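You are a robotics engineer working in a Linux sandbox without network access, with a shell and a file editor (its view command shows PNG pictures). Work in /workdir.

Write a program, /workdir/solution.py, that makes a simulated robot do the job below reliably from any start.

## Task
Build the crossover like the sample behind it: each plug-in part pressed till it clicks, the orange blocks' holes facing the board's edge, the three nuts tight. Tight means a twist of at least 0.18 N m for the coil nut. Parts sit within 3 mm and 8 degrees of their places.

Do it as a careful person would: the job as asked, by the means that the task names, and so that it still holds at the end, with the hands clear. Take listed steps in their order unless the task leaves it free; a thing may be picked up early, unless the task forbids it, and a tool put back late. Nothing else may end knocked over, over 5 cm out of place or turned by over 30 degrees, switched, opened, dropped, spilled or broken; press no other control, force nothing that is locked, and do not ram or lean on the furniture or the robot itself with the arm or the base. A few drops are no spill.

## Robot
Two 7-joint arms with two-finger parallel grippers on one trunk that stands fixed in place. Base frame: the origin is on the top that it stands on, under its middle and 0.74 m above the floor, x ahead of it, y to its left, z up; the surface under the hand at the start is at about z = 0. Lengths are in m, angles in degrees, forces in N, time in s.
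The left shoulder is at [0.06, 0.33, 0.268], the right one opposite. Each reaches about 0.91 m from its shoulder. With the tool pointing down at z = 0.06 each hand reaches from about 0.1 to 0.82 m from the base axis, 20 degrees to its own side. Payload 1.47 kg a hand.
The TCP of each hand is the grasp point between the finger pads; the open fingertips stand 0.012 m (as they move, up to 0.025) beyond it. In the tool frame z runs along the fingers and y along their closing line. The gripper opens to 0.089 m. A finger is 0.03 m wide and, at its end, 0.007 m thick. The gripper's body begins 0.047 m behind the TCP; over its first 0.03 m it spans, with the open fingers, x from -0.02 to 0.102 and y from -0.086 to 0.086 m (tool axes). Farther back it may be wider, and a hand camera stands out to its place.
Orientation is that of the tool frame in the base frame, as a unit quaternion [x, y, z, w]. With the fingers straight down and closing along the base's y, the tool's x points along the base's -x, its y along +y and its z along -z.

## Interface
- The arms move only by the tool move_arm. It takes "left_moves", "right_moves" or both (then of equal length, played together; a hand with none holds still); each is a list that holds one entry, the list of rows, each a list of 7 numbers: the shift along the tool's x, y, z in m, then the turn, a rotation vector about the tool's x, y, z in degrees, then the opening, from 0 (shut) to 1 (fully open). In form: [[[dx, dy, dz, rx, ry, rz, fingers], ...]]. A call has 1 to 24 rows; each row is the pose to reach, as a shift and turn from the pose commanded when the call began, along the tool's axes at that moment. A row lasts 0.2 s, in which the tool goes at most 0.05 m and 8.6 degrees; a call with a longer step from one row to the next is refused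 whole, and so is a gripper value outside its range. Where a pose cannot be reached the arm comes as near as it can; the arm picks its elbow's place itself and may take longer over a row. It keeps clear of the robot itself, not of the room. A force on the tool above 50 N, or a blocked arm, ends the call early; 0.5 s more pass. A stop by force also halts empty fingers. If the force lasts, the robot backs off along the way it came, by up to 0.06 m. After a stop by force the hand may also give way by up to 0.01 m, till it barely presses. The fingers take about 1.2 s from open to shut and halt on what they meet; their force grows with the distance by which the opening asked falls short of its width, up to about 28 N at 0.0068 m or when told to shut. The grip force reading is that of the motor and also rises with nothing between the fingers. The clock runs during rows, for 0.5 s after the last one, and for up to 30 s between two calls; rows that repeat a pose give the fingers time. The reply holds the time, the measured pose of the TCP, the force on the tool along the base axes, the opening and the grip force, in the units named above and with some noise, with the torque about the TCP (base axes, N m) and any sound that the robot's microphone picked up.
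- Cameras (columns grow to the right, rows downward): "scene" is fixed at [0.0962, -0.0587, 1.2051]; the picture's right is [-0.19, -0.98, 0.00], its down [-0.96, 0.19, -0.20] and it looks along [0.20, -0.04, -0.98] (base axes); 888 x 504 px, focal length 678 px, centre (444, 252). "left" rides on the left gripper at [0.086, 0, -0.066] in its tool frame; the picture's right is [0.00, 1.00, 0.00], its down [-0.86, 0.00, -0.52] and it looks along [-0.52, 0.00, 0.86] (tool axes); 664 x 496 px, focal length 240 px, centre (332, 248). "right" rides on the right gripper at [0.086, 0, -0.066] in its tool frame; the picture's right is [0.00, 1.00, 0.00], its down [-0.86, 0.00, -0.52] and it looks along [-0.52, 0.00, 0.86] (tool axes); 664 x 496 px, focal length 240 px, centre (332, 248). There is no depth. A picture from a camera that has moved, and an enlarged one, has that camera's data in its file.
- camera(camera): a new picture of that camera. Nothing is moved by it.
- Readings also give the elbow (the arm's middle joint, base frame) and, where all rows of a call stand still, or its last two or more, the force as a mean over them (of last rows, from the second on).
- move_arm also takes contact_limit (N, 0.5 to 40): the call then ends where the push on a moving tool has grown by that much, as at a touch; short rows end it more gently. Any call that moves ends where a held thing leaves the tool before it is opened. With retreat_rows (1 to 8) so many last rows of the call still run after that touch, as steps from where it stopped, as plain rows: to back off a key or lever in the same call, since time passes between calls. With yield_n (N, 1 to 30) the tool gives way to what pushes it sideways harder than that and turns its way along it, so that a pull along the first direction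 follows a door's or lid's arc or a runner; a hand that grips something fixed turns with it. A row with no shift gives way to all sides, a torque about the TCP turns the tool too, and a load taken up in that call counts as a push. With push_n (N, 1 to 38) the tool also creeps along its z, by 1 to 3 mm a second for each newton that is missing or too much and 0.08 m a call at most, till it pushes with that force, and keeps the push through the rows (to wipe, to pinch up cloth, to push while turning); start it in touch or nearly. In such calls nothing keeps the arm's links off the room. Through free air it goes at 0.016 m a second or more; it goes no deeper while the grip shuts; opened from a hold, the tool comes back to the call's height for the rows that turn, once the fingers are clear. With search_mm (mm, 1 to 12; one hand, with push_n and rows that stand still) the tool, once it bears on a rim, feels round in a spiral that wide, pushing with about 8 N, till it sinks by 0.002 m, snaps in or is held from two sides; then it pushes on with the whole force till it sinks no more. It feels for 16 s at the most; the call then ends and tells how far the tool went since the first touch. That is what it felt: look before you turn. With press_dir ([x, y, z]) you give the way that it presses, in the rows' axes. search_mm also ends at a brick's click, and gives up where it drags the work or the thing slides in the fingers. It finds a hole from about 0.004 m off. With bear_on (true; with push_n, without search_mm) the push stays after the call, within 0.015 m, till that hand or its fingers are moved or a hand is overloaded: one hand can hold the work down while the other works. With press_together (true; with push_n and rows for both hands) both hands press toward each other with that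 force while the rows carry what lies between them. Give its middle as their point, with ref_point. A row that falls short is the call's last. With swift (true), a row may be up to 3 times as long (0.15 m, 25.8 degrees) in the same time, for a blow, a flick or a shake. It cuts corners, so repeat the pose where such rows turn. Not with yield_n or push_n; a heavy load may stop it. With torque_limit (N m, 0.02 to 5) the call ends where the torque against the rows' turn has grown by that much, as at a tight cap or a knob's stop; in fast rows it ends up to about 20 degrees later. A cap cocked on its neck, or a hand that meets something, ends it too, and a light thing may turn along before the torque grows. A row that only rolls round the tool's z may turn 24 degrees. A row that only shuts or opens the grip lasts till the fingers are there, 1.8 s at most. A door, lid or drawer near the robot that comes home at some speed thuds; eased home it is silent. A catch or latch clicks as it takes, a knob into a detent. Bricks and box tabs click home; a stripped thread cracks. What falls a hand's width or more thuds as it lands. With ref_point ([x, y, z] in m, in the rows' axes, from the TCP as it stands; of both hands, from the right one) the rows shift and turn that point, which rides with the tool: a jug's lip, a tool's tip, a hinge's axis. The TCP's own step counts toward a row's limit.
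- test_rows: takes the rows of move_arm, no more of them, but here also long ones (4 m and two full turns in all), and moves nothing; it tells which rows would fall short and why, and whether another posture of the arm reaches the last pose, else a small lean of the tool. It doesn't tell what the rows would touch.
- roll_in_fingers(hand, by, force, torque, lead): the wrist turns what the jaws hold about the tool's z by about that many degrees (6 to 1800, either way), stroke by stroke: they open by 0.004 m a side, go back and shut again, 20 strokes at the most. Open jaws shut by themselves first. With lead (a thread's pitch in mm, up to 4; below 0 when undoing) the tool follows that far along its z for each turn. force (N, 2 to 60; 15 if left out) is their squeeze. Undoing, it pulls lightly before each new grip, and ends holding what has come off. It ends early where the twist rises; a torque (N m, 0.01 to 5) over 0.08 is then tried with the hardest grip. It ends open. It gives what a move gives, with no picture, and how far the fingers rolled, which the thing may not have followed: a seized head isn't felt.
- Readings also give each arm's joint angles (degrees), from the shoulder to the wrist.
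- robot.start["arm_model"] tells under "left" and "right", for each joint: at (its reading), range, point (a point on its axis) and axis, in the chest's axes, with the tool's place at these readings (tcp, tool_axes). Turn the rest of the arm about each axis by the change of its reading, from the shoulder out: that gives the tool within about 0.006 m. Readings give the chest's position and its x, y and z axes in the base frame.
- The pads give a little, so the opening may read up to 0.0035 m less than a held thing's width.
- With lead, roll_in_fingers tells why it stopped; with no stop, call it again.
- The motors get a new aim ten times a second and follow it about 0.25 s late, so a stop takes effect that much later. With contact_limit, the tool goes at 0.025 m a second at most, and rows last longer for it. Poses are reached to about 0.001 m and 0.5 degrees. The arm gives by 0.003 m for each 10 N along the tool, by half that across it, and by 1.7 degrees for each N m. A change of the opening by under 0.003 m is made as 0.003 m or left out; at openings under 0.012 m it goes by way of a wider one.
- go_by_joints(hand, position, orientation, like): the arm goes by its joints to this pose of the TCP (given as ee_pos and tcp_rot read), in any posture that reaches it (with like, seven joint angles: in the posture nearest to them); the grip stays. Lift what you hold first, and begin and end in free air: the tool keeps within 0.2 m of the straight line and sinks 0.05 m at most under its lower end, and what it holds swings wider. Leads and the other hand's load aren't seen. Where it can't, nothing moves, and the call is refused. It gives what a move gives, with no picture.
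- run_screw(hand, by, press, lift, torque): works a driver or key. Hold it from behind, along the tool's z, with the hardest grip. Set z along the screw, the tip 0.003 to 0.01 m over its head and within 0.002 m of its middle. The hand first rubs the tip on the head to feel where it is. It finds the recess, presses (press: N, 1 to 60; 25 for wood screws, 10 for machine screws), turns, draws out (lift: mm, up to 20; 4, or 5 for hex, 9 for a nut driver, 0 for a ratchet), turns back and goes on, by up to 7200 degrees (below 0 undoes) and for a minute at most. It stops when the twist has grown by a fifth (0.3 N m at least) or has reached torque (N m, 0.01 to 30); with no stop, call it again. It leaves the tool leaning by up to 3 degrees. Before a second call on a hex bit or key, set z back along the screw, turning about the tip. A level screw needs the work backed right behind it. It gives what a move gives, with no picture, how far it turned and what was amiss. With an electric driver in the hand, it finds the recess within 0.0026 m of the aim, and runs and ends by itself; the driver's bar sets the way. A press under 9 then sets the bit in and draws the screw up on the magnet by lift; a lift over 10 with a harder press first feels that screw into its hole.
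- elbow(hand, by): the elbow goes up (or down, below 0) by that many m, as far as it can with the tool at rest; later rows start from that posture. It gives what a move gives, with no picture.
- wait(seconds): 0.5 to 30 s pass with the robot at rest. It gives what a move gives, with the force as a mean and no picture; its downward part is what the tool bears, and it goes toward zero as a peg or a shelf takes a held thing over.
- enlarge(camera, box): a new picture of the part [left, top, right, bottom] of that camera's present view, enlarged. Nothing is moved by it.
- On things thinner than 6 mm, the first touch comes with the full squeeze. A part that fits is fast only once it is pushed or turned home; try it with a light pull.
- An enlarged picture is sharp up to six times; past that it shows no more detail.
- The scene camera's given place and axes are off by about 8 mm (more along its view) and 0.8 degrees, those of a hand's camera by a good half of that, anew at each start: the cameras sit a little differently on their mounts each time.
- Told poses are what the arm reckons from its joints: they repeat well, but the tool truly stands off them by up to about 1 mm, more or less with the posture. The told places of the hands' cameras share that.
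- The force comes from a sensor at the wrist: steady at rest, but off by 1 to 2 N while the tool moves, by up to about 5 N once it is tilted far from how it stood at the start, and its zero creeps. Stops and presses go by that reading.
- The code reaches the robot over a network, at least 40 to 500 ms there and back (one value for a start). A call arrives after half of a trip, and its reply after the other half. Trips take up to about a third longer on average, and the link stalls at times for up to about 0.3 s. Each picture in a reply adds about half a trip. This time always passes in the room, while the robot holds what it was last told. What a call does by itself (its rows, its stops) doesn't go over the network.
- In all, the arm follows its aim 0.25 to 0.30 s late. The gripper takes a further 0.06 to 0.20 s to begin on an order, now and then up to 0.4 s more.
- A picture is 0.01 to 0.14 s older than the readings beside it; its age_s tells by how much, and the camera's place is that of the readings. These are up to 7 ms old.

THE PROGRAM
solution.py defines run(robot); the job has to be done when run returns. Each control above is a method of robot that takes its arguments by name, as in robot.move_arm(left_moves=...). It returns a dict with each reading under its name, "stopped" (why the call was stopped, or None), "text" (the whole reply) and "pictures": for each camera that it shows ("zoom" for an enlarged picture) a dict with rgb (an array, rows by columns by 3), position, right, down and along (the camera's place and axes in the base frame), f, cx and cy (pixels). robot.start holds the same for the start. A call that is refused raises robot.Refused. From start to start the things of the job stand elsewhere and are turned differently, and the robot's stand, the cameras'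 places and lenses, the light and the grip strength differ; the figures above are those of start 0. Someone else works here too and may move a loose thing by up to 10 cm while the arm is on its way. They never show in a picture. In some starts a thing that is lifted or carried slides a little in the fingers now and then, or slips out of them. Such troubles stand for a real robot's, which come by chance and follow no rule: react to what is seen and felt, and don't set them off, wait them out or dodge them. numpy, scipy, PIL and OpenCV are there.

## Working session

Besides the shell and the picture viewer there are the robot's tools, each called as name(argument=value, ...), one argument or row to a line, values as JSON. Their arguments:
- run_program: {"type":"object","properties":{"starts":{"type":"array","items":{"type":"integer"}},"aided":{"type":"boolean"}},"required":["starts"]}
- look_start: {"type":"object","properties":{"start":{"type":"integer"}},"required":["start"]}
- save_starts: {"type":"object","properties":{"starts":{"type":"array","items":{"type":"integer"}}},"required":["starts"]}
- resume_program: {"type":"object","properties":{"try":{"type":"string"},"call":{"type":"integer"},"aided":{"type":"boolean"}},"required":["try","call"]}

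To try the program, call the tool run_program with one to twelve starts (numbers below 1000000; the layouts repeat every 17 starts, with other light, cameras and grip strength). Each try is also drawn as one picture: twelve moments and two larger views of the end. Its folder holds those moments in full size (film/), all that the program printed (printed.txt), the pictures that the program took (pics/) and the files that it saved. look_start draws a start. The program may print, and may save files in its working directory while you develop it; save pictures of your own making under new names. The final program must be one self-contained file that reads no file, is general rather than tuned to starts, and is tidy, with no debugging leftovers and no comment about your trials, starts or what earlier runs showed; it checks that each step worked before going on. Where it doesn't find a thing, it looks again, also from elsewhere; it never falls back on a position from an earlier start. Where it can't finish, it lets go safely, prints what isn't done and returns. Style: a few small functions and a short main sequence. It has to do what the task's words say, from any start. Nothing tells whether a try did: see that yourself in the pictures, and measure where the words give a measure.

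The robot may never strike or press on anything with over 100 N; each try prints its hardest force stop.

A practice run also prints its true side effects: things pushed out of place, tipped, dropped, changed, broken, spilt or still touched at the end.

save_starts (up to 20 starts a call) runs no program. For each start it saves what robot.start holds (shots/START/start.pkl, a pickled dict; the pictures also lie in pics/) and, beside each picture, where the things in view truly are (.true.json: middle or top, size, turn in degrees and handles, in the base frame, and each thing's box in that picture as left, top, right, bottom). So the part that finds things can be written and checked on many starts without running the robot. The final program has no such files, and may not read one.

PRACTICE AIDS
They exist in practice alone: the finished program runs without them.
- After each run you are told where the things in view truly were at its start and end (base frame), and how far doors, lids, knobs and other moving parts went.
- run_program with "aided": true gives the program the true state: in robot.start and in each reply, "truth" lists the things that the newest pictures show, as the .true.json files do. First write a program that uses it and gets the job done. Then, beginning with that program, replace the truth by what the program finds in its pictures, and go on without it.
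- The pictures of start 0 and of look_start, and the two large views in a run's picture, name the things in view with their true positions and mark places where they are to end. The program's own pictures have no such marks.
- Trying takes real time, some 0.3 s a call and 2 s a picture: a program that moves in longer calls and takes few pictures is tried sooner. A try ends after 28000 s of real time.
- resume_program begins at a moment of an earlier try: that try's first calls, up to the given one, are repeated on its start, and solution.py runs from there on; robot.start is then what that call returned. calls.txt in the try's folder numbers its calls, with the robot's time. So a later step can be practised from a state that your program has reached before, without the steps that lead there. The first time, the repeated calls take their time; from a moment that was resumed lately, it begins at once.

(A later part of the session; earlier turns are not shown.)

```bash
cd /workdir; cat src/e_cell.py src/f_plan.py
```

```text
# ---------------------------------------------------------------- the bench

COARSE = 4  # cells of a plan to one of the map of tall things
TALL = 290


class Cell:
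    """What is known of the bench, kept up to date from the hands' pictures."""

    def __init__(self, robot):
        self.robot, self.reading = robot, robot.start
        self.random = np.random.default_rng(0)
        self.arms = [Arm(self, name) for name in ("left", "right")]
        self.active = self.board = self.sample = self.sought = None
        self.taken = self.holding = None  # the part that is being moved, and the pick that has it
        self.clicked = self.board_lost = False
        self.doubts, self.fallen = [], []  # places that want another look, and kinds to look for on the board
        self.parts, self.seats, self.sample_sightings = [], [], []
        self.seen, self.floor = np.zeros((2, *PLAN_SHAPE), bool)[:, ::COARSE, ::COARSE]
        self.grid = np.dstack([*np.indices(self.seen.shape)[::-1] * PLAN_STEP * COARSE + PLAN_CORNER[:, None, None],
                               0 * self.seen])
        sideways = np.vstack([part for arm in self.arms for part in arm.balls(arm.joints, arm.opening)])[:, 1]
        self.walls = np.array([670, max(540, sideways.max() + 70), max(540, -sideways.min() + 70)])
        self.update_map()

    def call(self, control, **arguments):
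        reply = getattr(self.robot, control)(**arguments)
        if "clock" in reply:
            self.reading = reply
        self.clicked |= "heard: snap" in reply["text"]
        if (pick := self.holding) and ("left the tool" in reply["text"] or pick.arm.opening < 7):
            self.holding, self.fallen = None, [pick.kind] * 3
            self.doubts.append(pick.arm.tool[:2, 3])
            raise Trouble(f"the {pick.kind.name} slipped out")
        return reply

    def built(self):
        """The prisms of the sample and of the board with all that is on it."""
        prisms = []
        if self.sample is not None:
            prisms += [prism(self.sample @ shift(y=(front + 235) / 2), 330, 235 - front, top) for front, top in SAMPLE_STEPS]
        if self.board is not None:
            prisms.append(prism(self.board, *BOARD_SIZE, BOARD_TOP))
            prisms += [prism(self.board @ shift(x, y) @ turn("z", yaw), *kind.size[:2] + 6, BOARD_TOP + RIM_HEIGHT - 1)
                       for kind, x, y, yaw in SOCKETS]
            prisms += [prism(self.board @ shift(x, y), 6, 6, BOARD_TOP + kind.size[2] + STUD_OVER_COIL, 3)
                       for kind, x, y in STUDS]
            prisms += [seat.kind.obstacle(self.board @ seat.pose) for seat in self.seats if seat.filled]
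        return prisms

    def update_obstacles(self):
        back, left, right = self.walls + 1000
        walls = [prism(shift(*middle), 2000, 2000, 2000) for middle in ((back, 0), (400, left), (400, -right))]
        loose = [part.kind.obstacle(part.pose) for part in self.parts if part is not self.taken]
        self.prisms = np.array(FIXTURES + self.built() + walls + loose)

    def take(self, part):
        self.taken = part
        self.update_obstacles()

    def update_map(self):
        """Whatever is wide and has never shown as table is taken to be tall."""
        modelled = gap_to_prisms(self.grid, FIXTURES + self.built()[:4]) < 25
        ahead, step = self.grid[..., 0], PLAN_STEP * COARSE
        covered = ~self.floor & ~modelled & (self.seen & (ahead > 0) | (ahead > 450))
        tall = cv2.dilate(opened(covered, 70 / step), disc(54 / step)) & covered
        self.clearance = np.maximum(cv2.distanceTransform(1 - tall, cv2.DIST_L2, 5) * step - 10, 0)
        for x, y, _ in (part.pose[:3, 3] for part in self.parts):
            if self.mapped(self.clearance, np.array([x, y])) > 20:
                self.walls = np.maximum(self.walls, [x + 110, y + 200, 200 - y])
        self.update_obstacles()

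    def mapped(self, layer, points):
        column, row = np.moveaxis(np.rint(Plan.cells(points[..., :2]) / COARSE).astype(int), -1, 0)
        return layer[row.clip(0, layer.shape[0] - 1), column.clip(0, layer.shape[1] - 1)]

    def distance(self, points):
        """From each point to the nearest obstacle."""
        tall = np.hypot(self.mapped(self.clearance, points), np.maximum(points[..., 2] - TALL, 0))
        return np.minimum(gap_to_prisms(points, self.prisms), tall)

    def gap(self, balls):
        """The narrowest gap between a set of balls and the bench; the fingers may come close to the table."""
        return (np.minimum(self.distance(balls), balls[..., 2] + 3) - balls[..., 3]).min(-1)

    def picture(self, arm, point=None):
        """A picture with the arm at rest: the whole view, or what lies round a point, enlarged."""
        self.call("wait", seconds=0.5)
        if point is None:
            view = View(arm, self.call("camera", camera=arm.name)["pictures"][arm.name])
        else:
            lens = self.robot.start["pictures"][arm.name]
            x, y, depth = carry(inv(arm.tool @ CAMERA_MOUNT @ arm.mount), [point])[0]
            size = np.array(lens["rgb"].shape[1::-1])
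            half = size * min(70 * lens["f"] / depth / size[0], 0.45)
            middle = np.clip(np.array([x, y]) * lens["f"] / depth + [lens["cx"], lens["cy"]], half, size - half)
            box = np.r_[middle - half, middle + half].astype(int).tolist()
            view = View(arm, self.call("enlarge", camera=arm.name, box=box)["pictures"]["zoom"])
        arm.trim = arm.trim @ inv(arm.tool) @ view.told @ inv(CAMERA_MOUNT)
        return view

    def observe(self, arm):
        """Takes a picture and learns from it where the table is free, and where the sample and the parts are."""
        view = self.picture(arm)
        if arm.white is None:
            balance_white(view)
        plan = Plan(view)
        self.seen |= plan.seen[::COARSE, ::COARSE]
        self.floor |= large_patches(opened(plan.table, 5), 80 / PLAN_STEP)[::COARSE, ::COARSE]
        if len(self.sample_sightings) < 7 and (sighting := plan.link_slot()):
            self.sample_sightings.append(sighting)
            frames = np.array([frame for _, frame in self.sample_sightings])
            self.sample = levelled(np.median(frames, 0), 0)
        if self.sample is not None and self.board is not None:
            self.update_parts(plan)
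        self.update_map()
        return plan

    def update_parts(self, plan):
        eye = plan.view.eye
        for part in list(self.parts):
            footprint = plan.view.dropped(part.pose[:3, 3]) + 4 * COMPASS
            if norm(eye - part.pose[:3, 3]) < 1.3 * part.distance and plan.share(plan.table, footprint) > 0.95:
                self.parts.remove(part)
        for part in plan.parts(self.sought):
            sight = np.linspace(part.pose[:3, 3] * [1, 1, 0], eye, 40)
            on_a_base = any(norm(part.pose[:2, 3] - arm.shoulder[:2]) < 58 for arm in self.arms)
            if on_a_base or gap_to_prisms(sight, self.built()).min() == 0:
                continue
            known = min(self.parts, key=lambda known: apart(known.pose, part.pose), default=None)
            if known is None or apart(known.pose, part.pose) > 0.5 * min(known.kind.size[1], part.kind.size[1]) + 6:
                self.parts.append(part)
            elif part.distance < 1.1 * known.distance:
                known.kind, known.pose, known.distance = part.kind, part.kind.nearest(part.pose, known.pose), part.distance

    def look_at(self, point, distance, arms=None, yaws=range(0, 360, 45), tilts=(10, 25, -10, 40)):
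        """Brings a hand's camera to where it sees a point, looking along one of the yaws; gives that arm, or None."""
        for tilt in tilts:
            options = []
            for arm, yaw in product(arms or self.arms, yaws):
                camera = pointing(yaw, tilt) @ CAMERA_MOUNT
                tool = shift(*point - distance * camera[:3, 2] - camera[:3, 3]) @ pointing(yaw, tilt)
                sight = point - np.outer(np.linspace(0.2, 0.8, 9) * distance, camera[:3, 2])
                if gap_to_prisms(sight, FIXTURES + self.built()).min() > 10 and (found := arm.posture_for(tool, 60, 10)):
                    if twist(found[1]) < EASY_TWIST and gap_between(np.c_[sight, np.full(9, 10)], arm.balls(found[1], 60)[0]) > 0:
                        options.append((found[0] + 50 * (arm is not self.active), arm, found[1]))
            for _, arm, joints in sorted(options, key=lambda option: option[0])[:2]:
                try:
                    arm.go(joints)
                    return arm
                except Trouble:
                    continue
        return None

    def fit_board(self, view, reaches):
        """The board's pose as one picture has it, or None if the board is not where it was."""
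        likeness, shown = view.likeness("green"), view.unhidden()
        for seat in self.seats:
            if seat.filled:
                outline = view.pixels(carry(self.board @ seat.pose, seat.kind.corners))
                cv2.fillConvexPoly(shown, cv2.convexHull(np.int32(outline)), 0)
        pose, score = fit_edges(view, np.where(shown, likeness, np.nan), board_outline, self.board, ANY_WAY, reaches)
        if score < 0.35 or abs(pose[2, 3] - BOARD_TOP) > 4 or pose[2, 2] < 0.999:
            return None
        self.board = levelled(pose, BOARD_TOP)
        self.update_obstacles()
        return pose


def find_the_board(cell, arms=None):
    """Looks over the bench till the board shows."""
    for x, y in product((270, 200, 340), (0, 180, -180)):
        if arm := cell.look_at(np.array([x, y, 0.0]), 430, arms, tilts=(25, 10)):
            if (pose := find_board(cell.observe(arm))) is not None:
                cell.board = levelled(pose, BOARD_TOP)
                return cell.update_map()
    raise Trouble("the board is nowhere to be seen")


def calibrate_on_board(cell, arm):
    """Shows the board to a hand's camera from four sides."""
    for _ in range(3):
        find_the_board(cell, [arm])
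        sightings = []
        for yaw in (0, 90, 180, 270):
            if cell.look_at(cell.board[:3, 3], 230, [arm], (yaw - 20, yaw, yaw + 20), (10, 25, 0, 40)):
                plan = cell.observe(arm)
                if (pose := find_board(plan)) is not None:
                    sightings.append((plan.view, pose))
        if len(sightings) >= 3 and (board := calibrate(arm, sightings)) is not None:
            cell.board = board
            return cell.update_map()
    raise Trouble("could not calibrate a camera")


def sweep(cell, points, distance, arms=None):
    for x, y in points:
        if arm := cell.look_at(np.array([x, y, 0.0]), distance, arms, tilts=(15, 0, -15, 30)):
            cell.observe(arm)


def survey(cell):
    """Calibrates both cameras, reads the sample and maps the bench."""
    for arm in cell.arms:
        arm.slide(shift(z=max(350 - arm.tool[2, 3], 0)) @ arm.tool, FULL_OPENING)
    for arm, side in zip(cell.arms, (1, -1)):
        calibrate_on_board(cell, arm)
        for x, y in product((500, 440), cell.board[1, 3] + side * np.array([0, 150, -150])):
            if len(cell.sample_sightings) < 3:
                sweep(cell, [(x, y)], 380, [arm])
        sweep(cell, [(150, side * 150), (170, side * 520), (470, side * 520), (430, cell.board[1, 3] + side * 220)], 380, [arm])
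    slots = [slot for slot, _ in cell.sample_sightings]
    if not slots:
        raise Trouble("could not read the sample")
    cell.seats = make_seats(max(slots, key=slots.count))


def inspect(cell, part):
    """Looks at a part from nearby, from more sides if need be, till it is clear how it lies."""
    kind, totals, tried = part.kind, [], []
    for _ in range(4):
        diagonal = bearing(*np.array(kind.obstacle(part.pose))[[3, 2]]) + 45
        arm = None
        for distance, yaws in product((200, 290), (np.arange(0, 360, 90), np.arange(22.5, 360, 45))):
            fresh = [yaw for yaw in diagonal + yaws if all(np.cos(np.radians(yaw - old)) < 0.8 for old in tried)]
            arm = arm or cell.look_at(part.pose[:3, 3], distance, None, fresh, (0, -15, 15, 35))
        if arm is None:
            break
        tried.append(bearing(*-arm.tool[[1, 0], 0]))
        plan = cell.observe(arm)
        if part not in cell.parts or part.kind is not kind:
            raise Trouble(f"the {kind.name} is no longer there")
        poses = likely_poses(plan, cell.picture(arm, part.pose[:3, 3]), part)
        if poses:
            floor = min((total for total, _ in totals), default=0)
            totals = sorted(((evidence + max((total for total, old in totals if kind.same_way(old, pose)), default=floor), pose)
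                             for evidence, pose in poses), key=lambda entry: -entry[0])
            best, part.pose = totals[0][0], kind.nearest(totals[0][1], part.pose)
            if all(best - total > 0.75 for total, pose in totals if not kind.same_way(pose, part.pose)):
                break
    if not totals:
        cell.parts.remove(part)
        raise Trouble(f"found no {kind.name} where one seemed to be")
    part.distance = norm(plan.view.eye - part.pose[:3, 3])
    cell.parts = [other for other in cell.parts if other is part or apart(other.pose, part.pose) > kind.size[1] / 2 + 5]


def find_fallen(cell, kind):
    """The outline, seen from straight above, of a part that lies loose on the board or leans on it; or None."""
    spot = cell.board[:3, 3] + np.r_[cell.random.uniform(-40, 40, 2), 0]
    for distance in (300, 200):
        if (arm := cell.look_at(spot, distance, tilts=(30, 15, 45, 0))) is None:
            return None
        plan = cell.observe(arm)
        for known in cell.parts + [Part(seat.kind, cell.board @ seat.pose) for seat in cell.seats if seat.filled]:
            plan.hide(carry(known.pose, known.kind.corners + 1.5 * np.sign(known.kind.corners)))
        for coil_kind, x, y in STUDS * (kind.colour in ("orange", "yellow")):
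            heights = (0, coil_kind.size[2] + STUD_OVER_COIL)
            plan.hide(carry(cell.board @ shift(x, y), list(product((-4, 4), (-4, 4), heights))))
        outlines = [plan.view.dropped(np.c_[hull, 0 * hull[:, 0]], BOARD_TOP + kind.size[1] / 2)
                    for hull in plan.blobs(kind.colour, 12, 100, thinnest=1 if HUES[kind.colour][1] else 7)]
        outlines = [outline for outline in outlines
                    if gap_to_prisms(np.c_[outline, 0 * outline[:, 0]], [prism(cell.board, *BOARD_SIZE, 0)]).min() < 5]
        if not outlines:
            return None
        outline = max(outlines, key=lambda outline: cv2.contourArea(np.float32(outline)))
        spot = np.r_[cv2.minAreaRect(np.float32(outline))[0], BOARD_TOP]
    return outline
# ---------------------------------------------------------------- planning how to move a part

HOVER, PUSH = 65, 38
FLIP_TILT = 60  # a part taken with this tilt stands a quarter turn higher once the hand leans 30 degrees back


@dataclass(eq=False)
class Pick:
    """A way to take hold of a part."""
    arm: Arm
    kind: Kind
    hold: np.ndarray  # the tool's pose in the part's frame
    width: float
    opening: float
    joints: np.ndarray  # hovering above it
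    strain: float
    flip: bool


@dataclass(eq=False)
class Transfer:
    """A pick and where it takes the part: to a seat, or to another place on the table."""
    pick: Pick
    target: np.ndarray  # the part's pose at the end
    joints: np.ndarray  # hovering above that
    seat: Seat = None


def grip_height(kind):
    """How far above a part's foot the fingertips must stay when it is seated."""
    return 4.5 if kind in COILS or kind is NUT else RIM_HEIGHT + 2.5


def grasp(kind, pose, yaw, tilt, height, style):
    """The tool's pose for a grasp with the fingers' lowest corner at a height, and the width between them."""
    tool, lean = pointing(yaw, tilt), turn("z", yaw)[:3, 0]
    width = 2 * kind.extent(tool[:3, 1] @ pose[:3, :3])
    cos, sin = np.cos(np.radians(tilt)), np.sin(np.radians(tilt))
    beyond = {"middle": 12 * sin,
              "flip": min(12 * sin, kind.extent(-lean @ pose[:3, :3]) - FINGER_HALF_WIDTH * cos),
              "near edge": min(12 * sin, 4 - kind.extent(lean @ pose[:3, :3]) + FINGER_HALF_WIDTH * cos)}[style]
    tips = [*pose[:2, 3], height + FINGER_HALF_WIDTH * abs(sin)] - beyond * lean
    return shift(*tips) @ tool @ shift(z=-fingertips(width)), width


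def picks(cell, kind, pose, tilts, height, style="middle", wanted=lambda arm, hold, width: True):
    """The free grasps of a part, easiest first for each tilt."""
    round_top = kind.rims and abs(pose[2, 2]) > 0.9
    yaws = bearing(*pose[[1, 0], np.argmin(abs(pose[2, :3]))]) + np.arange(0, 360, 30 if round_top else 90)
    if style == "flip":
        yaws = [yaw for yaw in yaws if kind.flips_needed(turn("y", -90) @ turn("z", -yaw) @ pose) < kind.flips_needed(pose)]
    for tilt in tilts:
        found = []
        for arm, yaw in product(cell.arms, yaws):
            tool, width = grasp(kind, pose, yaw, tilt, height, style)
            hold = inv(pose) @ tool
            if cell.gap(carry_balls(tool, hand_balls(width))) < 0 or not wanted(arm, hold, width):
                continue
            for spare in (16, 8):
                if free := arm.posture_for(tool, width + spare, 1.5, HOVER):
                    strain = free[0] + 50 * (arm is not cell.active) + 5 * (16 - spare)
                    found.append(Pick(arm, kind, hold, width, width + spare, free[1], strain, style == "flip"))
                    break
        yield from sorted(found, key=lambda pick: pick.strain)


def open_spots(cell, start, goal):
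    """Free places on the table, those on the way from start to goal first."""
    spots = np.array([(x, y, 0.0) for x in range(140, 520, 20) for y in range(-600, 600, 20)])
    room = cell.distance(spots) * cell.mapped(cell.seen, spots)
    cost = norm(spots - goal, axis=1) + 0.6 * norm(spots - start, axis=1) - 4 * np.minimum(room, 90)
    cost += sum(4 * np.maximum(300 - norm(spots[:, :2] - arm.shoulder[:2], axis=1), 0) for arm in cell.arms)
    cost[room < 48] = np.inf
    while np.isfinite(cost.min()):
        spot = spots[cost.argmin()]
        cost[norm(spots - spot, axis=1) < 90] = np.inf
        yield spot


def stagings(cell, pick, pose, goal):
    """Transfers that set a held part down on the table."""
    tool = pose @ pick.hold
    yaw = bearing(-tool[0, 1], tool[1, 1])
    turned = turn("y", -90 * pick.flip) @ turn("z", -yaw) @ shift(*-pose[:3, 3]) @ pose
    for spot in islice(open_spots(cell, pose[:3, 3], goal[:3, 3]), 10):
        found = []
        for spin in turn("z", yaw + np.arange(0, 360, 45)):
            target = pick.kind.resting(*spot[:2], spin @ turned)
            if free := pick.arm.posture_for(shift(z=2) @ target @ pick.hold, pick.opening, 2.5, HOVER):
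                found.append((free[0], Transfer(pick, target, free[1])))
        yield from (transfer for _, transfer in sorted(found, key=lambda entry: entry[0])[:4])


def pushes(cell, part):
    """(arm, joints aloft, tool, shift to aloft, direction) for ways to push a part into the open with shut fingers."""
    foot = part.pose[:3, 3] * [1, 1, 0]
    room = cell.distance(foot + COMPASS_TURNS[:, None, :3, 0] * [[25], [50], [PUSH]]).sum(1)
    room += 40 * COMPASS @ (cell.board[:2, 3] - foot[:2]) / apart(cell.board, part.pose) + cell.random.normal(0, 15, 24)
    for aside, way in product((1, 4, 7, 10), COMPASS_TURNS[np.argsort(-room)[:14]]):
        behind = part.kind.extent(-way[:3, 0] @ part.pose[:3, :3]) + FINGER_HALF_WIDTH + 4
        for side, yaw in product((1, -1), (0, 180)):
            tips = shift(*foot) @ way @ shift(-behind, side * aside, 8) @ turn("x", -50 * side)
            tool, aloft = tips @ pointing(yaw, 0) @ shift(z=-fingertips(0)), way[:3, :3] @ [0, 45 * side, HOVER]
            path = np.array([shift(*gone * way[:3, 0]) @ tool for gone in np.linspace(0, PUSH, 7)])
            for arm in cell.arms if cell.gap(carry_balls(path, hand_balls(0))).min() > 0 else ():
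                ends = [arm.posture_for(pose, 0, 0) for pose in (shift(*aloft) @ tool, tool, path[-1])]
                if all(ends) and np.ptp([joints for _, joints in ends], axis=0).max() < 50:
                    yield arm, ends[0][1], tool, aloft, way[:3, 0]


def rescues(cell, kind, outline):
    """(stand-in part, transfer) for ways to lift a fallen part, of which only the outline is known, off the board."""
    (x, y), _, angle = cv2.minAreaRect(np.float32(outline))
    for heights in ((2, BOARD_TOP + 2, BOARD_TOP + RIM_HEIGHT + 1), (24, 34, 44)):
        for spin, height in product((0, 25, -25, 45), heights):
            pose = shift(x, y, height + 6) @ turn("z", angle + spin)
            box = Kind(kind.name, kind.colour, (*np.ptp(outline @ pose[:2, :2], axis=0), 12), HALF_TURN)
            for pick in picks(cell, box, pose, (0, 25, -25), height):
                yield from ((Part(box, pose, np.inf), transfer) for transfer in stagings(cell, pick, pose, pose))


class Planner:
    """Searches for chains of transfers that bring a kind of part to a seat, with the arm twisted so far at most."""

    def __init__(self, cell, seat, most_twist):
        self.cell, self.seat, self.kind, self.most_twist = cell, seat, seat.kind, most_twist
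        self.goal, self.known = cell.board @ seat.pose, {}

    def easy(self, moves):
        return (move for move in moves if twist(move.joints) < self.most_twist)

    def at_seat(self, arm, hold, width):
        """(strain, joints, the part's pose) for the easiest way to have a part, so held, in the seat; or None."""
        ways = []
        for target in self.goal @ self.kind.alike:
            tool = target @ hold
            key = (arm, *np.rint(12 * tool[:3, :3]).ravel())
                self.known[key] = tool[2, 2] < 0 and arm.posture_for(tool, width + 7, 1, HOVER, any_wrist=True)
            if self.known[key] and twist(self.known[key][1]) < self.most_twist:
                ways.append((*self.known[key], target))
        return min(ways, key=lambda way: way[0], default=None)

    def fittings(self, pose):
        """Transfers that take an upright part to the seat, easiest first; a nut needs the hand straight above it."""
        for tilts in [(0,)] + [(25, -25)] * (self.kind is not NUT):
            grasps = self.easy(picks(self.cell, self.kind, pose, tilts, grip_height(self.kind), wanted=self.at_seat))
            ways = [(pick, *self.at_seat(pick.arm, pick.hold, pick.width)) for pick in grasps]
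            for pick, _, joints, target in sorted(ways, key=lambda way: way[0].strain + way[1]):
                yield Transfer(pick, target, joints, self.seat)

    def transfers(self, pose, stops):
        """The first transfers of chains with so many stops on the table, one for each pick."""
        if stops == 0:
            yield from self.fittings(pose)
            return
        flips = self.kind.flips_needed(pose)
        styles = [([FLIP_TILT], 1.5, "flip", None)] * (flips > 0)
        if stops > flips:
            styles += [((0, 20, -20, 40, -30, 60), 2, "middle", 4), ((45, 60), 1.5, "near edge", 2)]
        for *style, most in styles:
            for pick in islice(self.easy(picks(self.cell, self.kind, pose, *style)), most):
                places = islice(self.easy(stagings(self.cell, pick, pose, self.goal)), 16 if stops == 1 else 8)
                yield from islice((each for each in places if next(self.transfers(each.target, stops - 1), None)), 1)


def next_transfer(cell, part, seat):
    """The best next move for a part, or a less good one for each time that it went wrong; or None."""
    flips = part.kind.flips_needed(part.pose)
    planners = [Planner(cell, seat, most_twist) for most_twist in (EASY_TWIST, np.inf)]
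    searches = (planner.transfers(part.pose, flips + extra) for planner in planners for extra in (0, 1))
    options = list(islice(chain.from_iterable(searches), 1 + part.tries))
    return options[part.tries % len(options)] if options else None
```

```bash
cd /workdir; cat src/g_job.py; cat dev/exp_mix.py dev/t39.py dev/t40.py dev/hooks.py
```

```text
# ---------------------------------------------------------------- handling a part

NUT_TORQUE = 0.24


def lift(arm, opening):
    """Straight up, till the fingers are above all that stands on the table."""
    arm.slide(shift(z=max(HOVER + 30 - arm.tool[2, 3], 40)) @ arm.tool, opening)


def let_go(arm, opening):
    arm.cell.holding = None
    arm.grip(opening)
    lift(arm, opening)


def measure_held(cell, pick, held, loose_way):
    """The pose of a held part in the tool's frame. One picture tells its place only across one more direction."""
    tool = pick.arm.tool
    view = cell.picture(pick.arm, (tool @ held)[:3, 3])
    freedoms = np.array([[*tool[:3, 1], 0, 0, 0], [*loose_way, 0, 0, 0], ANY_WAY[5]])
    pose, score = fit_part(view, pick.kind, pick.arm.tool @ held, (5, 2.5, 1.2), freedoms)
    return inv(pick.arm.tool) @ pose if score > 0.3 else held


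def hover(arm, opening, joints):
    arm.other.park()
    arm.grip(opening)
    arm.go(joints)


def seize(cell, pick, pose, leeway):
    """Lowers the open fingers round a part and shuts them."""
    arm, tool = pick.arm, pose @ pick.hold
    arm.slide(tool, pick.opening, contact_limit=6)
    if arm.tool[2, 3] > tool[2, 3] + 3:
        lift(arm, pick.opening)
        raise Trouble(f"the fingers met something on their way to the {pick.kind.name}")
    arm.grip(0)
    if not max(pick.width - leeway, 9) < arm.opening < pick.width + leeway:
        let_go(arm, pick.opening)
        raise Trouble(f"the fingers did not get the {pick.kind.name}")
    cell.holding = pick


def pick_up(cell, part, pick):
    """Takes hold of a part, once a last look has shown that it is still there."""
    hover(pick.arm, pick.opening, pick.joints)
    pose, score = fit_part(cell.picture(pick.arm, part.pose[:3, 3]), part.kind, part.pose, (4, 2, 1.2))
    if score < 0.4 or apart(pose, part.pose) > 5:
        raise Trouble(f"the {part.kind.name} has moved")
    part.pose = pose
    seize(cell, pick, pose, 3.8)
    cell.parts.remove(part)


def set_down(cell, part, transfer):
    """Lowers a held part onto the table and leaves it there."""
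    pick, arm = transfer.pick, transfer.pick.arm
    arm.go(transfer.joints)
    arm.slide(shift(z=1) @ transfer.target @ pick.hold, 0, contact_limit=5)
    part.pose = transfer.target
    cell.parts.append(part)
    let_go(arm, pick.opening)


def push_clear(cell, part):
    """Pushes a part that cannot be gripped where it lies into the open."""
    for arm, joints, tool, aloft, direction in islice(pushes(cell, part), 1):
        hover(arm, 0, joints)
        arm.slide(tool, 0, step=8, contact_limit=5)
        for _ in range(4):
            if not arm.slide(shift(*PUSH * direction) @ tool, 0, step=5, contact_limit=10)["stopped"]:
                break
        arm.slide(shift(*aloft - 20 * direction) @ arm.tool, 0, step=8)
        part.pose, part.distance, part.tries = shift(*0.7 * PUSH * direction) @ part.pose, np.inf, -1


def rescue(cell, kind, outline):
    """Moves a part that has fallen onto the board back onto the table."""
    for part, transfer in islice(rescues(cell, kind, outline), 1):
        hover(transfer.pick.arm, transfer.pick.opening, transfer.pick.joints)
        seize(cell, transfer.pick, part.pose, 25)
        lift(transfer.pick.arm, 0)
        set_down(cell, part, transfer)
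        cell.doubts.append(part.pose[:2, 3])


def locate_seat(cell, arm, on_board, reaches):
    """The pose of a seat, from a picture of the board round it."""
    board = cell.fit_board(cell.picture(arm), reaches)
    if board is None:
        cell.board_lost = True
        raise Trouble("the board has moved")
    return levelled(board @ on_board, (board @ on_board)[2, 3])


def enter(cell, transfer, held):
    """Lowers a held part into its socket or onto its stud till it bears; gives its pose in the tool and its seat's."""
    arm, seat = transfer.pick.arm, transfer.seat
    on_board = inv(cell.board) @ transfer.target
    arm.go(transfer.joints)
    target = locate_seat(cell, arm, on_board, (8, 4, 2, 1.2))
    held = measure_held(cell, transfer.pick, held, (0, 0, 1))
    arm.slide(shift(z=seat.entry + 6) @ target @ inv(held), 0, contact_limit=8)
    target = locate_seat(cell, arm, on_board, (2.5, 1.2))
    arm.slide(shift(z=seat.entry + 3) @ target @ inv(held), 0)
    step, deep_enough = (5, 8) if seat.kind in COILS else (2, seat.entry - 2.3)
    for search in (4, 6, None):
        arm.slide(shift(z=-3) @ target @ inv(held), 0, step=step, contact_limit=8)
        if cell.clicked or (arm.tool @ held)[2, 3] < target[2, 3] + deep_enough:
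            return held, target
        if search:
            arm.rows([np.zeros(6)] * 3, 0, push_n=8, search_mm=search, press_dir=(-arm.tool[2, :3]).tolist())
            target[:2, 3] = (arm.tool @ held)[:2, 3]
    lift(arm, 0)
    raise Trouble(f"the {seat.kind.name} does not go into its place")


def press(cell, arm, forces):
    """Pushes down ever harder till it clicks."""
    for force in forces:
        if not cell.clicked:
            arm.slide(shift(z=-6 - force / 3) @ arm.tool, 0, step=1.2, contact_limit=force)


def press_from_above(cell, pick, target):
    """Lets go of a part in its socket and presses on its top; takes hold of it again if that brings no click."""
    arm, opening, gripping = pick.arm, pick.width + 7, pick.arm.tool
    let_go(arm, opening)
    if not cell.clicked:
        tips = target[:3, 3] + [0, 0, pick.kind.size[2] / 2 + FINGER_HALF_WIDTH]
        arm.grip(0)
        arm.slide(shift(*tips - gripping[:3, 3]) @ gripping @ shift(z=-fingertips(0)), 0, contact_limit=8)
        arm.slide(shift(z=-FINGER_HALF_WIDTH) @ arm.tool, 0, step=2, contact_limit=8)
        press(cell, arm, (25, 35))
        lift(arm, 0)
    if not cell.clicked:
        arm.grip(opening)
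        arm.slide(gripping, opening, contact_limit=8)
        arm.grip(0)
        cell.holding = pick


def click_home(cell, part, pick, target):
    """Presses a plug-in part till it clicks, or else takes it out again."""
    press(cell, pick.arm, (22, 25 if part.kind is LINK else 31))
    if not cell.clicked and part.kind is not LINK:
        press_from_above(cell, pick, target)
    if not cell.clicked:
        lift(pick.arm, 0)
        if part.kind is LINK:  # its foot looks like its other edges: try the next one
            part.pose, pick.hold = part.pose @ turn("y", 90), turn("y", -90) @ pick.hold
        raise Trouble(f"the {part.kind.name} does not click")


def free_roll(arm):
    """How far the wrist is free to roll back and ahead."""
    rolls, reach = np.arange(0, 161, 10), []
    for way in (-1, 1):
        joints = arm.joints + np.outer(way * rolls, np.eye(7)[6])
        links, hand = arm.balls(joints, 40)
        free = (arm.cell.gap(hand[:, -len(BODY_BALLS):]) > 6) & (abs(joints[:, 6]) < 160)
        free &= gap_between(hand, links[:, :-WRIST_BALLS]) > 25
        reach.append(rolls[np.r_[free[1:], False].argmin()])
    return reach


def tighten(cell, arm, held):
    """Runs a nut down its stud, stroke by stroke, till the twist rises; tells whether it went all the way."""
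    opening, turned = NUT.size[0] + 9, 0
    cell.holding = None
    arm.grip(opening)
    arm.slide(arm.tool @ shift(x=held[0, 3]), opening)
    while turned < 2 * NUT_TURNS * 360:
        back, ahead = free_roll(arm)
        back = min(back, 150 - ahead)
        if back > 0:
            arm.rows([np.eye(6)[5] * roll for roll in np.linspace(0, -back, back // 23 + 2)[1:]], opening)
        stroke = int(max(back + ahead, 10))
        text = cell.call("roll_in_fingers", hand=arm.name, by=stroke, torque=NUT_TORQUE, lead=THREAD_PITCH)["text"]
        turned += stroke
        if "on nothing" in text:
            cell.fallen = [NUT] * 3
            raise Trouble("the coil nut fell off its stud")
        if "rose to the torque" in text:
            return turned > 0.7 * NUT_TURNS * 360
    return False


def fit(cell, part, transfer):
    """Puts a held part into its seat and makes it fast."""
    pick, arm, seat = transfer.pick, transfer.pick.arm, transfer.seat
    held = inv(pick.hold)
    if arm.tool[2, 0] > -0.2:  # a low camera cannot tell how far off the part stands
        held = measure_held(cell, pick, held, np.cross(arm.tool[:3, 1], [0, 0, 1]))
    lift(arm, 0)
    held, target = enter(cell, transfer, held)
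    if seat.kind not in (*COILS, NUT):
        click_home(cell, part, pick, target)
    seat.done = seat.kind is not NUT or tighten(cell, arm, held)
    seat.filled = True
    let_go(arm, max(pick.width + 7, arm.opening))


# ---------------------------------------------------------------- the job

def find_part(cell, kind):
    """The handiest loose part of a kind; looks over the bench again if none is known."""
    spots = np.array(list(product((110, 320, 520), range(-690, 691, 230)))) + cell.random.uniform(-50, 50, (21, 2))
    for spot in sorted(spots, key=lambda spot: norm(spot - cell.active.tool[:2, 3]) * cell.random.uniform(1, 2)):
        if parts := [part for part in cell.parts if part.kind is kind]:
            cell.sought = None
            return min(parts, key=lambda part: (part.tries, apart(part.pose, cell.active.tool)))
        cell.sought = kind
        sweep(cell, [spot], 300)
    cell.fallen = [kind] * 2
    raise Trouble(f"found no {kind.name}")


def advance(cell, seat):
    """Moves a part one step towards a seat: turns it upright, hands it on by way of the table, or fits it."""
    part, cell.clicked = find_part(cell, seat.kind), False
    try:
        inspect(cell, part)
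        cell.take(part)
        transfer = next_transfer(cell, part, seat) if part.tries < 4 else None
        if transfer is None:
            if part.tries:
                push_clear(cell, part)
            raise Trouble(f"found no way to bring the {seat.kind.name} to its place")
        pick_up(cell, part, transfer.pick)
        if transfer.seat:
            fit(cell, part, transfer)
        else:
            lift(transfer.pick.arm, 0)
            set_down(cell, part, transfer)
        part.tries = 0
    except Trouble:
        part.tries += 1
        seat.filled = seat.done = cell.clicked  # a part that slips out over its socket may snap in
        if pick := cell.holding:
            set_down(cell, part, Transfer(pick, part.pose, pick.joints))
        raise
    finally:
        cell.take(None)


def free_hands(cell):
    """Lets go of what a hand still holds, on whatever lies below it."""
    if pick := cell.holding:
        cell.holding = None
        pick.arm.slide(shift(z=-pick.arm.tool[2, 3]) @ pick.arm.tool, 0, contact_limit=4)
        cell.doubts.append(pick.arm.tool[:2, 3])
        let_go(pick.arm, pick.opening)
    for arm in cell.arms:
        if arm.tool[2, 3] < HOVER + 20:
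            lift(arm, arm.opening)


def look_again(cell):
    """Clears up what went wrong since the last step."""
    if cell.board_lost:
        find_the_board(cell)
        cell.board_lost = False
    while cell.doubts or cell.fallen:
        if cell.doubts:
            sweep(cell, [cell.doubts.pop()], 300)
        elif (outline := find_fallen(cell, kind := cell.fallen.pop())) is not None:
            rescue(cell, kind, outline)
        else:
            cell.fallen.clear()


def urgency(cell, seat):
    stage = 2 if seat.kind is NUT else seat.kind in COILS
    nearest = min((apart(part.pose, cell.active.tool) for part in cell.parts if part.kind is seat.kind), default=2000)
    return stage + seat.tries // 3, seat.tries, nearest


def assemble(cell):
    for _ in range(120):
        seats = [seat for seat in cell.seats if not seat.filled and seat.tries < 12 and (not seat.needs or seat.needs.done)]
        if not seats:
            return
        seat = min(seats, key=lambda seat: urgency(cell, seat))
        try:
            look_again(cell)
            advance(cell, seat)
        except Trouble:
            seat.tries += 1
            free_hands(cell)


def run(robot):
    cell = Cell(robot)
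    try:
        survey(cell)
        assemble(cell)
        for arm in cell.arms:
            arm.park()
    except (Trouble, robot.Refused) as trouble:
        print(f"Stopped: {trouble}")
        free_hands(cell)
    for seat in cell.seats:
        if not seat.done:
            print(f"Not done: the {seat.kind.name}")
import os as _os
_start=int(_os.getcwd().split('start')[-1].split('_')[0])
_as=assemble
if _start%17 in (12,14):
    def assemble(cell):
        near=min(cell.parts,key=lambda p:norm(p.pose[:2,3]-[70,-255]));log('NEAR',near.kind.name,near.pose[:2,3])
        cell.seats=[s for s in cell.seats if s.kind is near.kind][:1]
        others=[p.pose.copy() for p in cell.parts if p.kind is near.kind and apart(p.pose,near.pose)>70]
        def _fpart(c,kind):
            ps=[p for p in c.parts if p.kind is kind and all(apart(p.pose,o)>20 for o in others)]
            if not ps: sweep(c,[(150,-250),(150,0)],300); raise Trouble('none')
            return ps[0]
        globals()['find_part']=_fpart
        _as(cell)
else:
    _kinds=[BLOCK,CAN,RESISTOR,LINK,COILS[2],YELLOW_FILM,RED_FILM,NUT,COILS[0]]
    _K=_kinds[_start%9]; _rng=np.random.default_rng(_start); _drops=[3]
    _oenter=enter
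    def enter(cell,transfer,held):
        if transfer.seat.kind is _K and _drops[0]:
            _drops[0]-=1
            arm=transfer.pick.arm; arm.go(transfer.joints)
            d=cell.board[:2,3]+_rng.uniform(-60,60,2)-arm.tool[:2,3]; d*=min(1,70/norm(d))
            arm.slide(shift(*d,20)@arm.tool,0)
            log('DROP',_K.name,arm.tool[:3,3]); cell.holding=None; arm.grip(70); arm.grip(70)
            cell.fallen=[_K]*3; cell.doubts.append(arm.tool[:2,3]); raise Trouble('dropped on purpose')
        return _oenter(cell,transfer,held)
    def assemble(cell):
        keep=[s for s in cell.seats if s.kind is _K][:1]
        if _K is NUT: keep=[keep[0].needs]+keep
        cell.seats=keep
        ks=sorted((p for p in cell.parts if p.kind is _K),key=lambda p:(p.distance>400,_K.flips_needed(p.pose),apart(p.pose,cell.board)));others=[p.pose.copy() for p in ks[1:] if apart(p.pose,ks[0].pose)>30]
        _ofp=find_part
        def _fpart(c,kind):
            ps=[p for p in c.parts if p.kind is kind and all(apart(p.pose,o)>20 for o in others)]
            if ps: return ps[0]
            if kind is not _K: return _ofp(c,kind)
            sweep(c,[(330,0),(330,250),(330,-250),(150,0)],300)
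            c.fallen=[kind]*2; raise Trouble('none')
        globals()['find_part']=_fpart
        for s in keep: s.tries=3
        _as(cell)
from state import *
def tr(c,part,seat):
    c.take(part);t0=time.time();r=next_transfer(c,part,seat)
    if r is None: return 'none'
    t=part.pose@r.pick.hold;a=r.pick.arm;m.r=c.reading=dict(c.reading,**{f'{x.name}_joint angles':(PARKED*x.signs).tolist() for x in c.arms})
    try: n=len(a.route(r.pick.joints,True))
    except Trouble: n='X'
    m.r=c.reading=dict(c.reading,**{f'{a.name}_joint angles':(r.pick.joints*a.signs).tolist()});c.holding=r.pick
    try: n2=len(a.route(r.joints,True))
    except Trouble: n2='X'
    c.holding=None
    return f"{a.name} flip{r.pick.flip} lean {bearing(-t[1,2],-t[0,2]):.0f} tilt {np.degrees(np.arccos(-t[2,2])):.0f} q{r.pick.joints.round()} route {n},{n2}"
for f,states in ((sorted(glob.glob('runs/030_start65/s0*.pkl'))[1],[(65,-254,14),(57,-251,22),(49,-247,32),(42,-244,42),(26,-237,66)]),(sorted(glob.glob('runs/030_start63/s0*.pkl'))[2],[(50,-242,-31),(42,-238,-28),(35,-234,-31),(35,-236,-20),(28,-232,-15)])):
    m,c=load(f);part=min(c.parts,key=lambda p:norm(p.pose[:2,3]-[70,-255]));seat=next(s for s in c.seats if s.kind is part.kind);c.take(part)
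    print(part.kind.name,[(a.name,d.round(2)) for a,j,t,al,d in islice(pushes(c,part),3)])
    p0=part.pose.copy();y0=bearing(p0[1,0],p0[0,0])
    for x,y,yaw in states:
        part.pose=shift(x,y)@turn('z',yaw-y0)@shift(*-p0[:2,3])@p0;part.tries=0
        print(x,y,yaw,tr(c,part,seat))
from state import *
for f,K,states in ((sorted(glob.glob('runs/030_start65/s0*.pkl'))[1],RESISTOR,[(57,-251,22),(49,-247,32),(42,-244,42),(35,-240,54),(26,-237,66)]),(sorted(glob.glob('runs/030_start29/s0*.pkl'))[2],RED_FILM,[(62,-248,-31),(50,-242,-31),(42,-238,-28),(35,-234,-31),(35,-236,-20)])):
    m,c=load(f);part=min((p for p in c.parts if p.kind is K),key=lambda p:norm(p.pose[:2,3]-[70,-255]));c.take(part);print(K.name,part.pose[:3,3])
    p0=part.pose.copy();y0=bearing(p0[1,0],p0[0,0])
    for x,y,yaw in states:
        pose=shift(x,y)@turn('z',yaw-y0)@shift(*-p0[:2,3])@p0;lean=yaw if K is RESISTOR else yaw+90;o=[]
        for tilt,yw in ((30,lean),(45,lean),(60,lean),(-30,lean+180)):
            tool,w=grasp(K,pose,yw,tilt,1.5,'near edge')
            if tilt<0: tool=grasp(K,pose,lean,30,1.5,'near edge')[0]@turn('z',180)
            B=carry_balls(tool,hand_balls(w+8));d=np.minimum(c.distance(B),B[:,2]+3)-B[:,3]
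            s=f"{tilt}: gap{d.min():.0f}@{B[d.argmin(),:3].round()}" if d.min()<1.5 else f"{tilt}: "+' '.join(f"{a.name[0]}{len(a.postures(tool))}/{len(a.postures(shift(z=HOVER)@tool))}{'+' if a.posture_for(tool,w+8,1.5,HOVER) else '-'}" for a in c.arms)
            o.append(s)
        print(x,y,yaw,' | '.join(o))


# ================= dev hooks
import time as _time, pickle as _pickle, traceback as _tb, sys as _sys
np.set_printoptions(precision=1, suppress=True, linewidth=200)
_LOG = open('log.txt', 'a'); _T0 = _time.time(); _S = dict(n=0, clock=0, truth=[], cell=None, hand='left', pics=[])
def log(*a): print(f"[{_S['n']} {_S['clock']:.0f}s {_time.time()-_T0:.0f}r]", *a, file=_LOG, flush=True)
def _call(self, control, **k):
    _S['cell'] = self
    try: r = _oldcall(self, control, **k)
    except Trouble:
        _S['n'] += 1; log('SLIP', control, [(a.tool[:3, 3].round(), a.opening) for a in self.arms if a is self.active], self.reading['stopped']); raise
    except Exception as e:
        log('REFUSED', control, str(e)[:150], {a: np.round(b, 2).tolist() for a, b in k.items() if a in ('like', 'position')}); raise
    _S['n'] += 1; _S['clock'] = r.get('clock', _S['clock'])
    if r.get('truth'): _S['truth'] = r['truth']
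    extra = [l[:170] for l in r['text'].split('\n') if l and not l.startswith(('left_', 'right_', 'chest', 'clock', 'stops so far')) and 'joints allow' not in l] if control not in ('camera', 'enlarge') else []
    h = k.get('hand') or ('left' if 'left_moves' in k else 'right' if 'right_moves' in k else None)
    if control == 'go_by_joints':
        dev = np.array(r[h + '_joint angles']) - k['like']
        if abs(dev).max() > 25: extra.append(f'DEVIATES {np.round(k["like"])} {dev.round()}')
    if extra and h: log('   .', control, h, k.get('contact_limit', k.get('by', 'SEARCH' if 'search_mm' in k else '')), np.array(r[h + '_ee_pos']) * 1e3, 'F', r[h + '_contact_force'], 'w%.1f' % (1e3 * r[h + '_grip_width']), 'j7 %.0f' % r[h + '_joint angles'][6], [e.replace('the force on the tool changed by as much as was asked; the commanded pose now lies on the row\'s line, as far along as the tool got', 'touch') for e in extra])
    return r
_oldcall = Cell.call; Cell.call = _call
_oldinit = Trouble.__init__
def _tinit(self, *a): _oldinit(self, *a); log('TROUBLE', *a)
Trouble.__init__ = _tinit
def _true(p):
    T = [t for t in _S['truth'] if norm(np.array(t['centre']) * 1e3 - p) < 25 and 'board' not in t['name']]
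    return [(t['name'][:9], np.array(t['centre']) * 1e3 - p, t['yaw'], t['tilt']) for t in T]
def _desc(pose): return f"{pose[:3,3]} x{bearing(pose[1,0],pose[0,0]):.1f} top{np.round(pose[:3,2],1)}"
def _wrap(name, after=None, before=None):
    f = globals()[name]
    def g(*a, **k):
        if before: before(*a, **k)
        t = _time.process_time(); r = f(*a, **k); _S['dt'] = _time.process_time() - t
        if after: after(r, *a, **k)
        return r
    globals()[name] = g
_wrap('calibrate', lambda r, arm, s: log('calibrate', arm.name, len(s), six_of(arm.mount), None if r is None else _desc(r)))
def _dump(c, name):
    _pickle.dump(dict(floor=c.floor, seen=c.seen, sample=c.sample, board=c.board, walls=c.walls, parts=[(p.kind.name, p.pose, p.distance, p.tries) for p in c.parts], seats=[(s.filled, s.done, s.tries) for s in c.seats],
        slot=[s for s, _ in c.sample_sightings], arms=[(a.mount, a.white) for a in c.arms], reading={k: v for k, v in c.reading.items() if k != 'pictures'}, active=c.active.name, model=c.robot.start['arm_model'],
        lens={k: dict(v, rgb=v['rgb'][:, :, :0]) for k, v in c.robot.start['pictures'].items()}), open(name, 'wb'))
_wrap('survey', lambda r, c: log('survey', len(c.parts), ' '.join(sorted(f"{p.kind.name[:3]}({p.pose[0, 3]:.0f},{p.pose[1, 3]:.0f})" for p in c.parts)), [s[0] for s, _ in c.sample_sightings], 'walls', c.walls))
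_wrap('advance', None, lambda c, s: (_dump(c, f"s{_S['n']:04d}.pkl"), log('== fill', s.kind.name, s.pose[:2, 3], 'try', s.tries)))
_wrap('inspect', lambda r, c, p: log('inspected', _desc(p.pose), 'flips', p.kind.flips_needed(p.pose), _true(p.pose[:3, 3])))
_wrap('likely_poses', lambda r, *a: log('  likely', np.round(sorted([e for e, p in r])[::-1][:4], 1)))
_ont = next_transfer
def _nt(c, p, seat):
    t0 = _time.process_time(); r = _ont(c, p, seat)
    if r is None: log('plan none %.1fs' % (_time.process_time() - t0)); return r
    t = p.pose @ r.pick.hold
    log('plan %.1fs' % (_time.process_time() - t0), r.pick.arm.name, 'FIT' if r.seat else 'FLIP' if r.pick.flip else 'SHIFT', 'tilt %.0f' % np.degrees(np.arccos(min(1, -t[2, 2]))), 'w %.0f/%.0f' % (r.pick.width, r.pick.opening), 'to', r.target[:2, 3], 'q', r.pick.joints.round(), r.joints.round()); return r
next_transfer = _nt
def _mh(r, c, pick, held, way): log('  held', r[:3,3], 'd', r[:3,3] - held[:3,3], 'yaw %.1f' % six_of(inv(held) @ r)[5], 'score %.2f' % _S['score'], 'w %.1f' % pick.arm.opening, _true((pick.arm.tool @ r)[:3, 3]))
_wrap('measure_held', _mh)
_wrap('fit_edges', lambda r, *a: _S.update(score=r[1]))
_wrap('locate_seat', lambda r, *a: log('  seat', _desc(r), 'score %.2f' % _S['score']))
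_wrap('enter', lambda r, c, t, h: log('  entered', (t.pick.arm.tool @ r[0])[:3, 3] - r[1][:3, 3]))
_wrap('push_clear', lambda r, c, p: log('  PUSHED', p.pose[:3, 3], c.doubts))
_wrap('find_fallen', lambda r, c, k: log('  FALLEN', k.name, r if r is None else np.round(np.hstack(cv2.minAreaRect(np.float32(r))), 1), [(np.array(t['centre']) * 1e3, t['yaw'], t['tilt']) for t in _S['truth'] if r is not None and norm(np.array(t['centre'][:2]) * 1e3 - r.mean(0)) < 20]))
_wrap('rescue', lambda r, c, k, o: log('  RESCUED', c.doubts))
_wrap('tighten', lambda r, *a: log('  tightened', r))
_wrap('fit', lambda r, c, p, t: log('  FITTED', t.seat.kind.name, t.seat.done))
def _draw(view, pts, name, crop=None):
    a = np.ascontiguousarray(np.uint8(255 * (view.raw[..., ::-1] / 255) ** .7))
    for p in view.pixels(pts):
        if abs(p).max() < 5000: cv2.circle(a, tuple(np.int32(p * 16)), 12, (0, 0, 255), -1, cv2.LINE_AA, 4)
    cv2.imwrite(f"o{_S['n']:04d}_{name}.jpg", a)
def _fp(r, view, kind, pose, reaches=None, *a):
    if reaches: 
        _draw(view, carry(r[0], part_outline(kind)((inv(r[0]) @ view.pose)[:3, 3])[:, 0]), 'held' if a else 'hover')
        _pickle.dump((view.raw, view.focal, view.centre, view.told, view.arm.mount, view.arm.white, view.arm.tool, view.arm.opening, kind.name, pose, r), open(f"d{_S['n']:04d}.pkl", 'wb'))
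_wrap('fit_part', _fp)
_ofb = Cell.fit_board
def _fb(self, view, reaches):
    r = _ofb(self, view, reaches); p = self.board if r is None else r
    _draw(view, carry(p, board_outline((inv(p) @ view.pose)[:3, 3])[:, 0]), 'board'); return r
Cell.fit_board = _fb
_run = run
def run(robot):
    try: _run(robot)
    except BaseException:
        log(_tb.format_exc()); print(_tb.format_exc()[-300:])
    c = _S['cell']; log('END', [(s.kind.name, s.filled, s.tries) for s in c.seats if not s.done])
```

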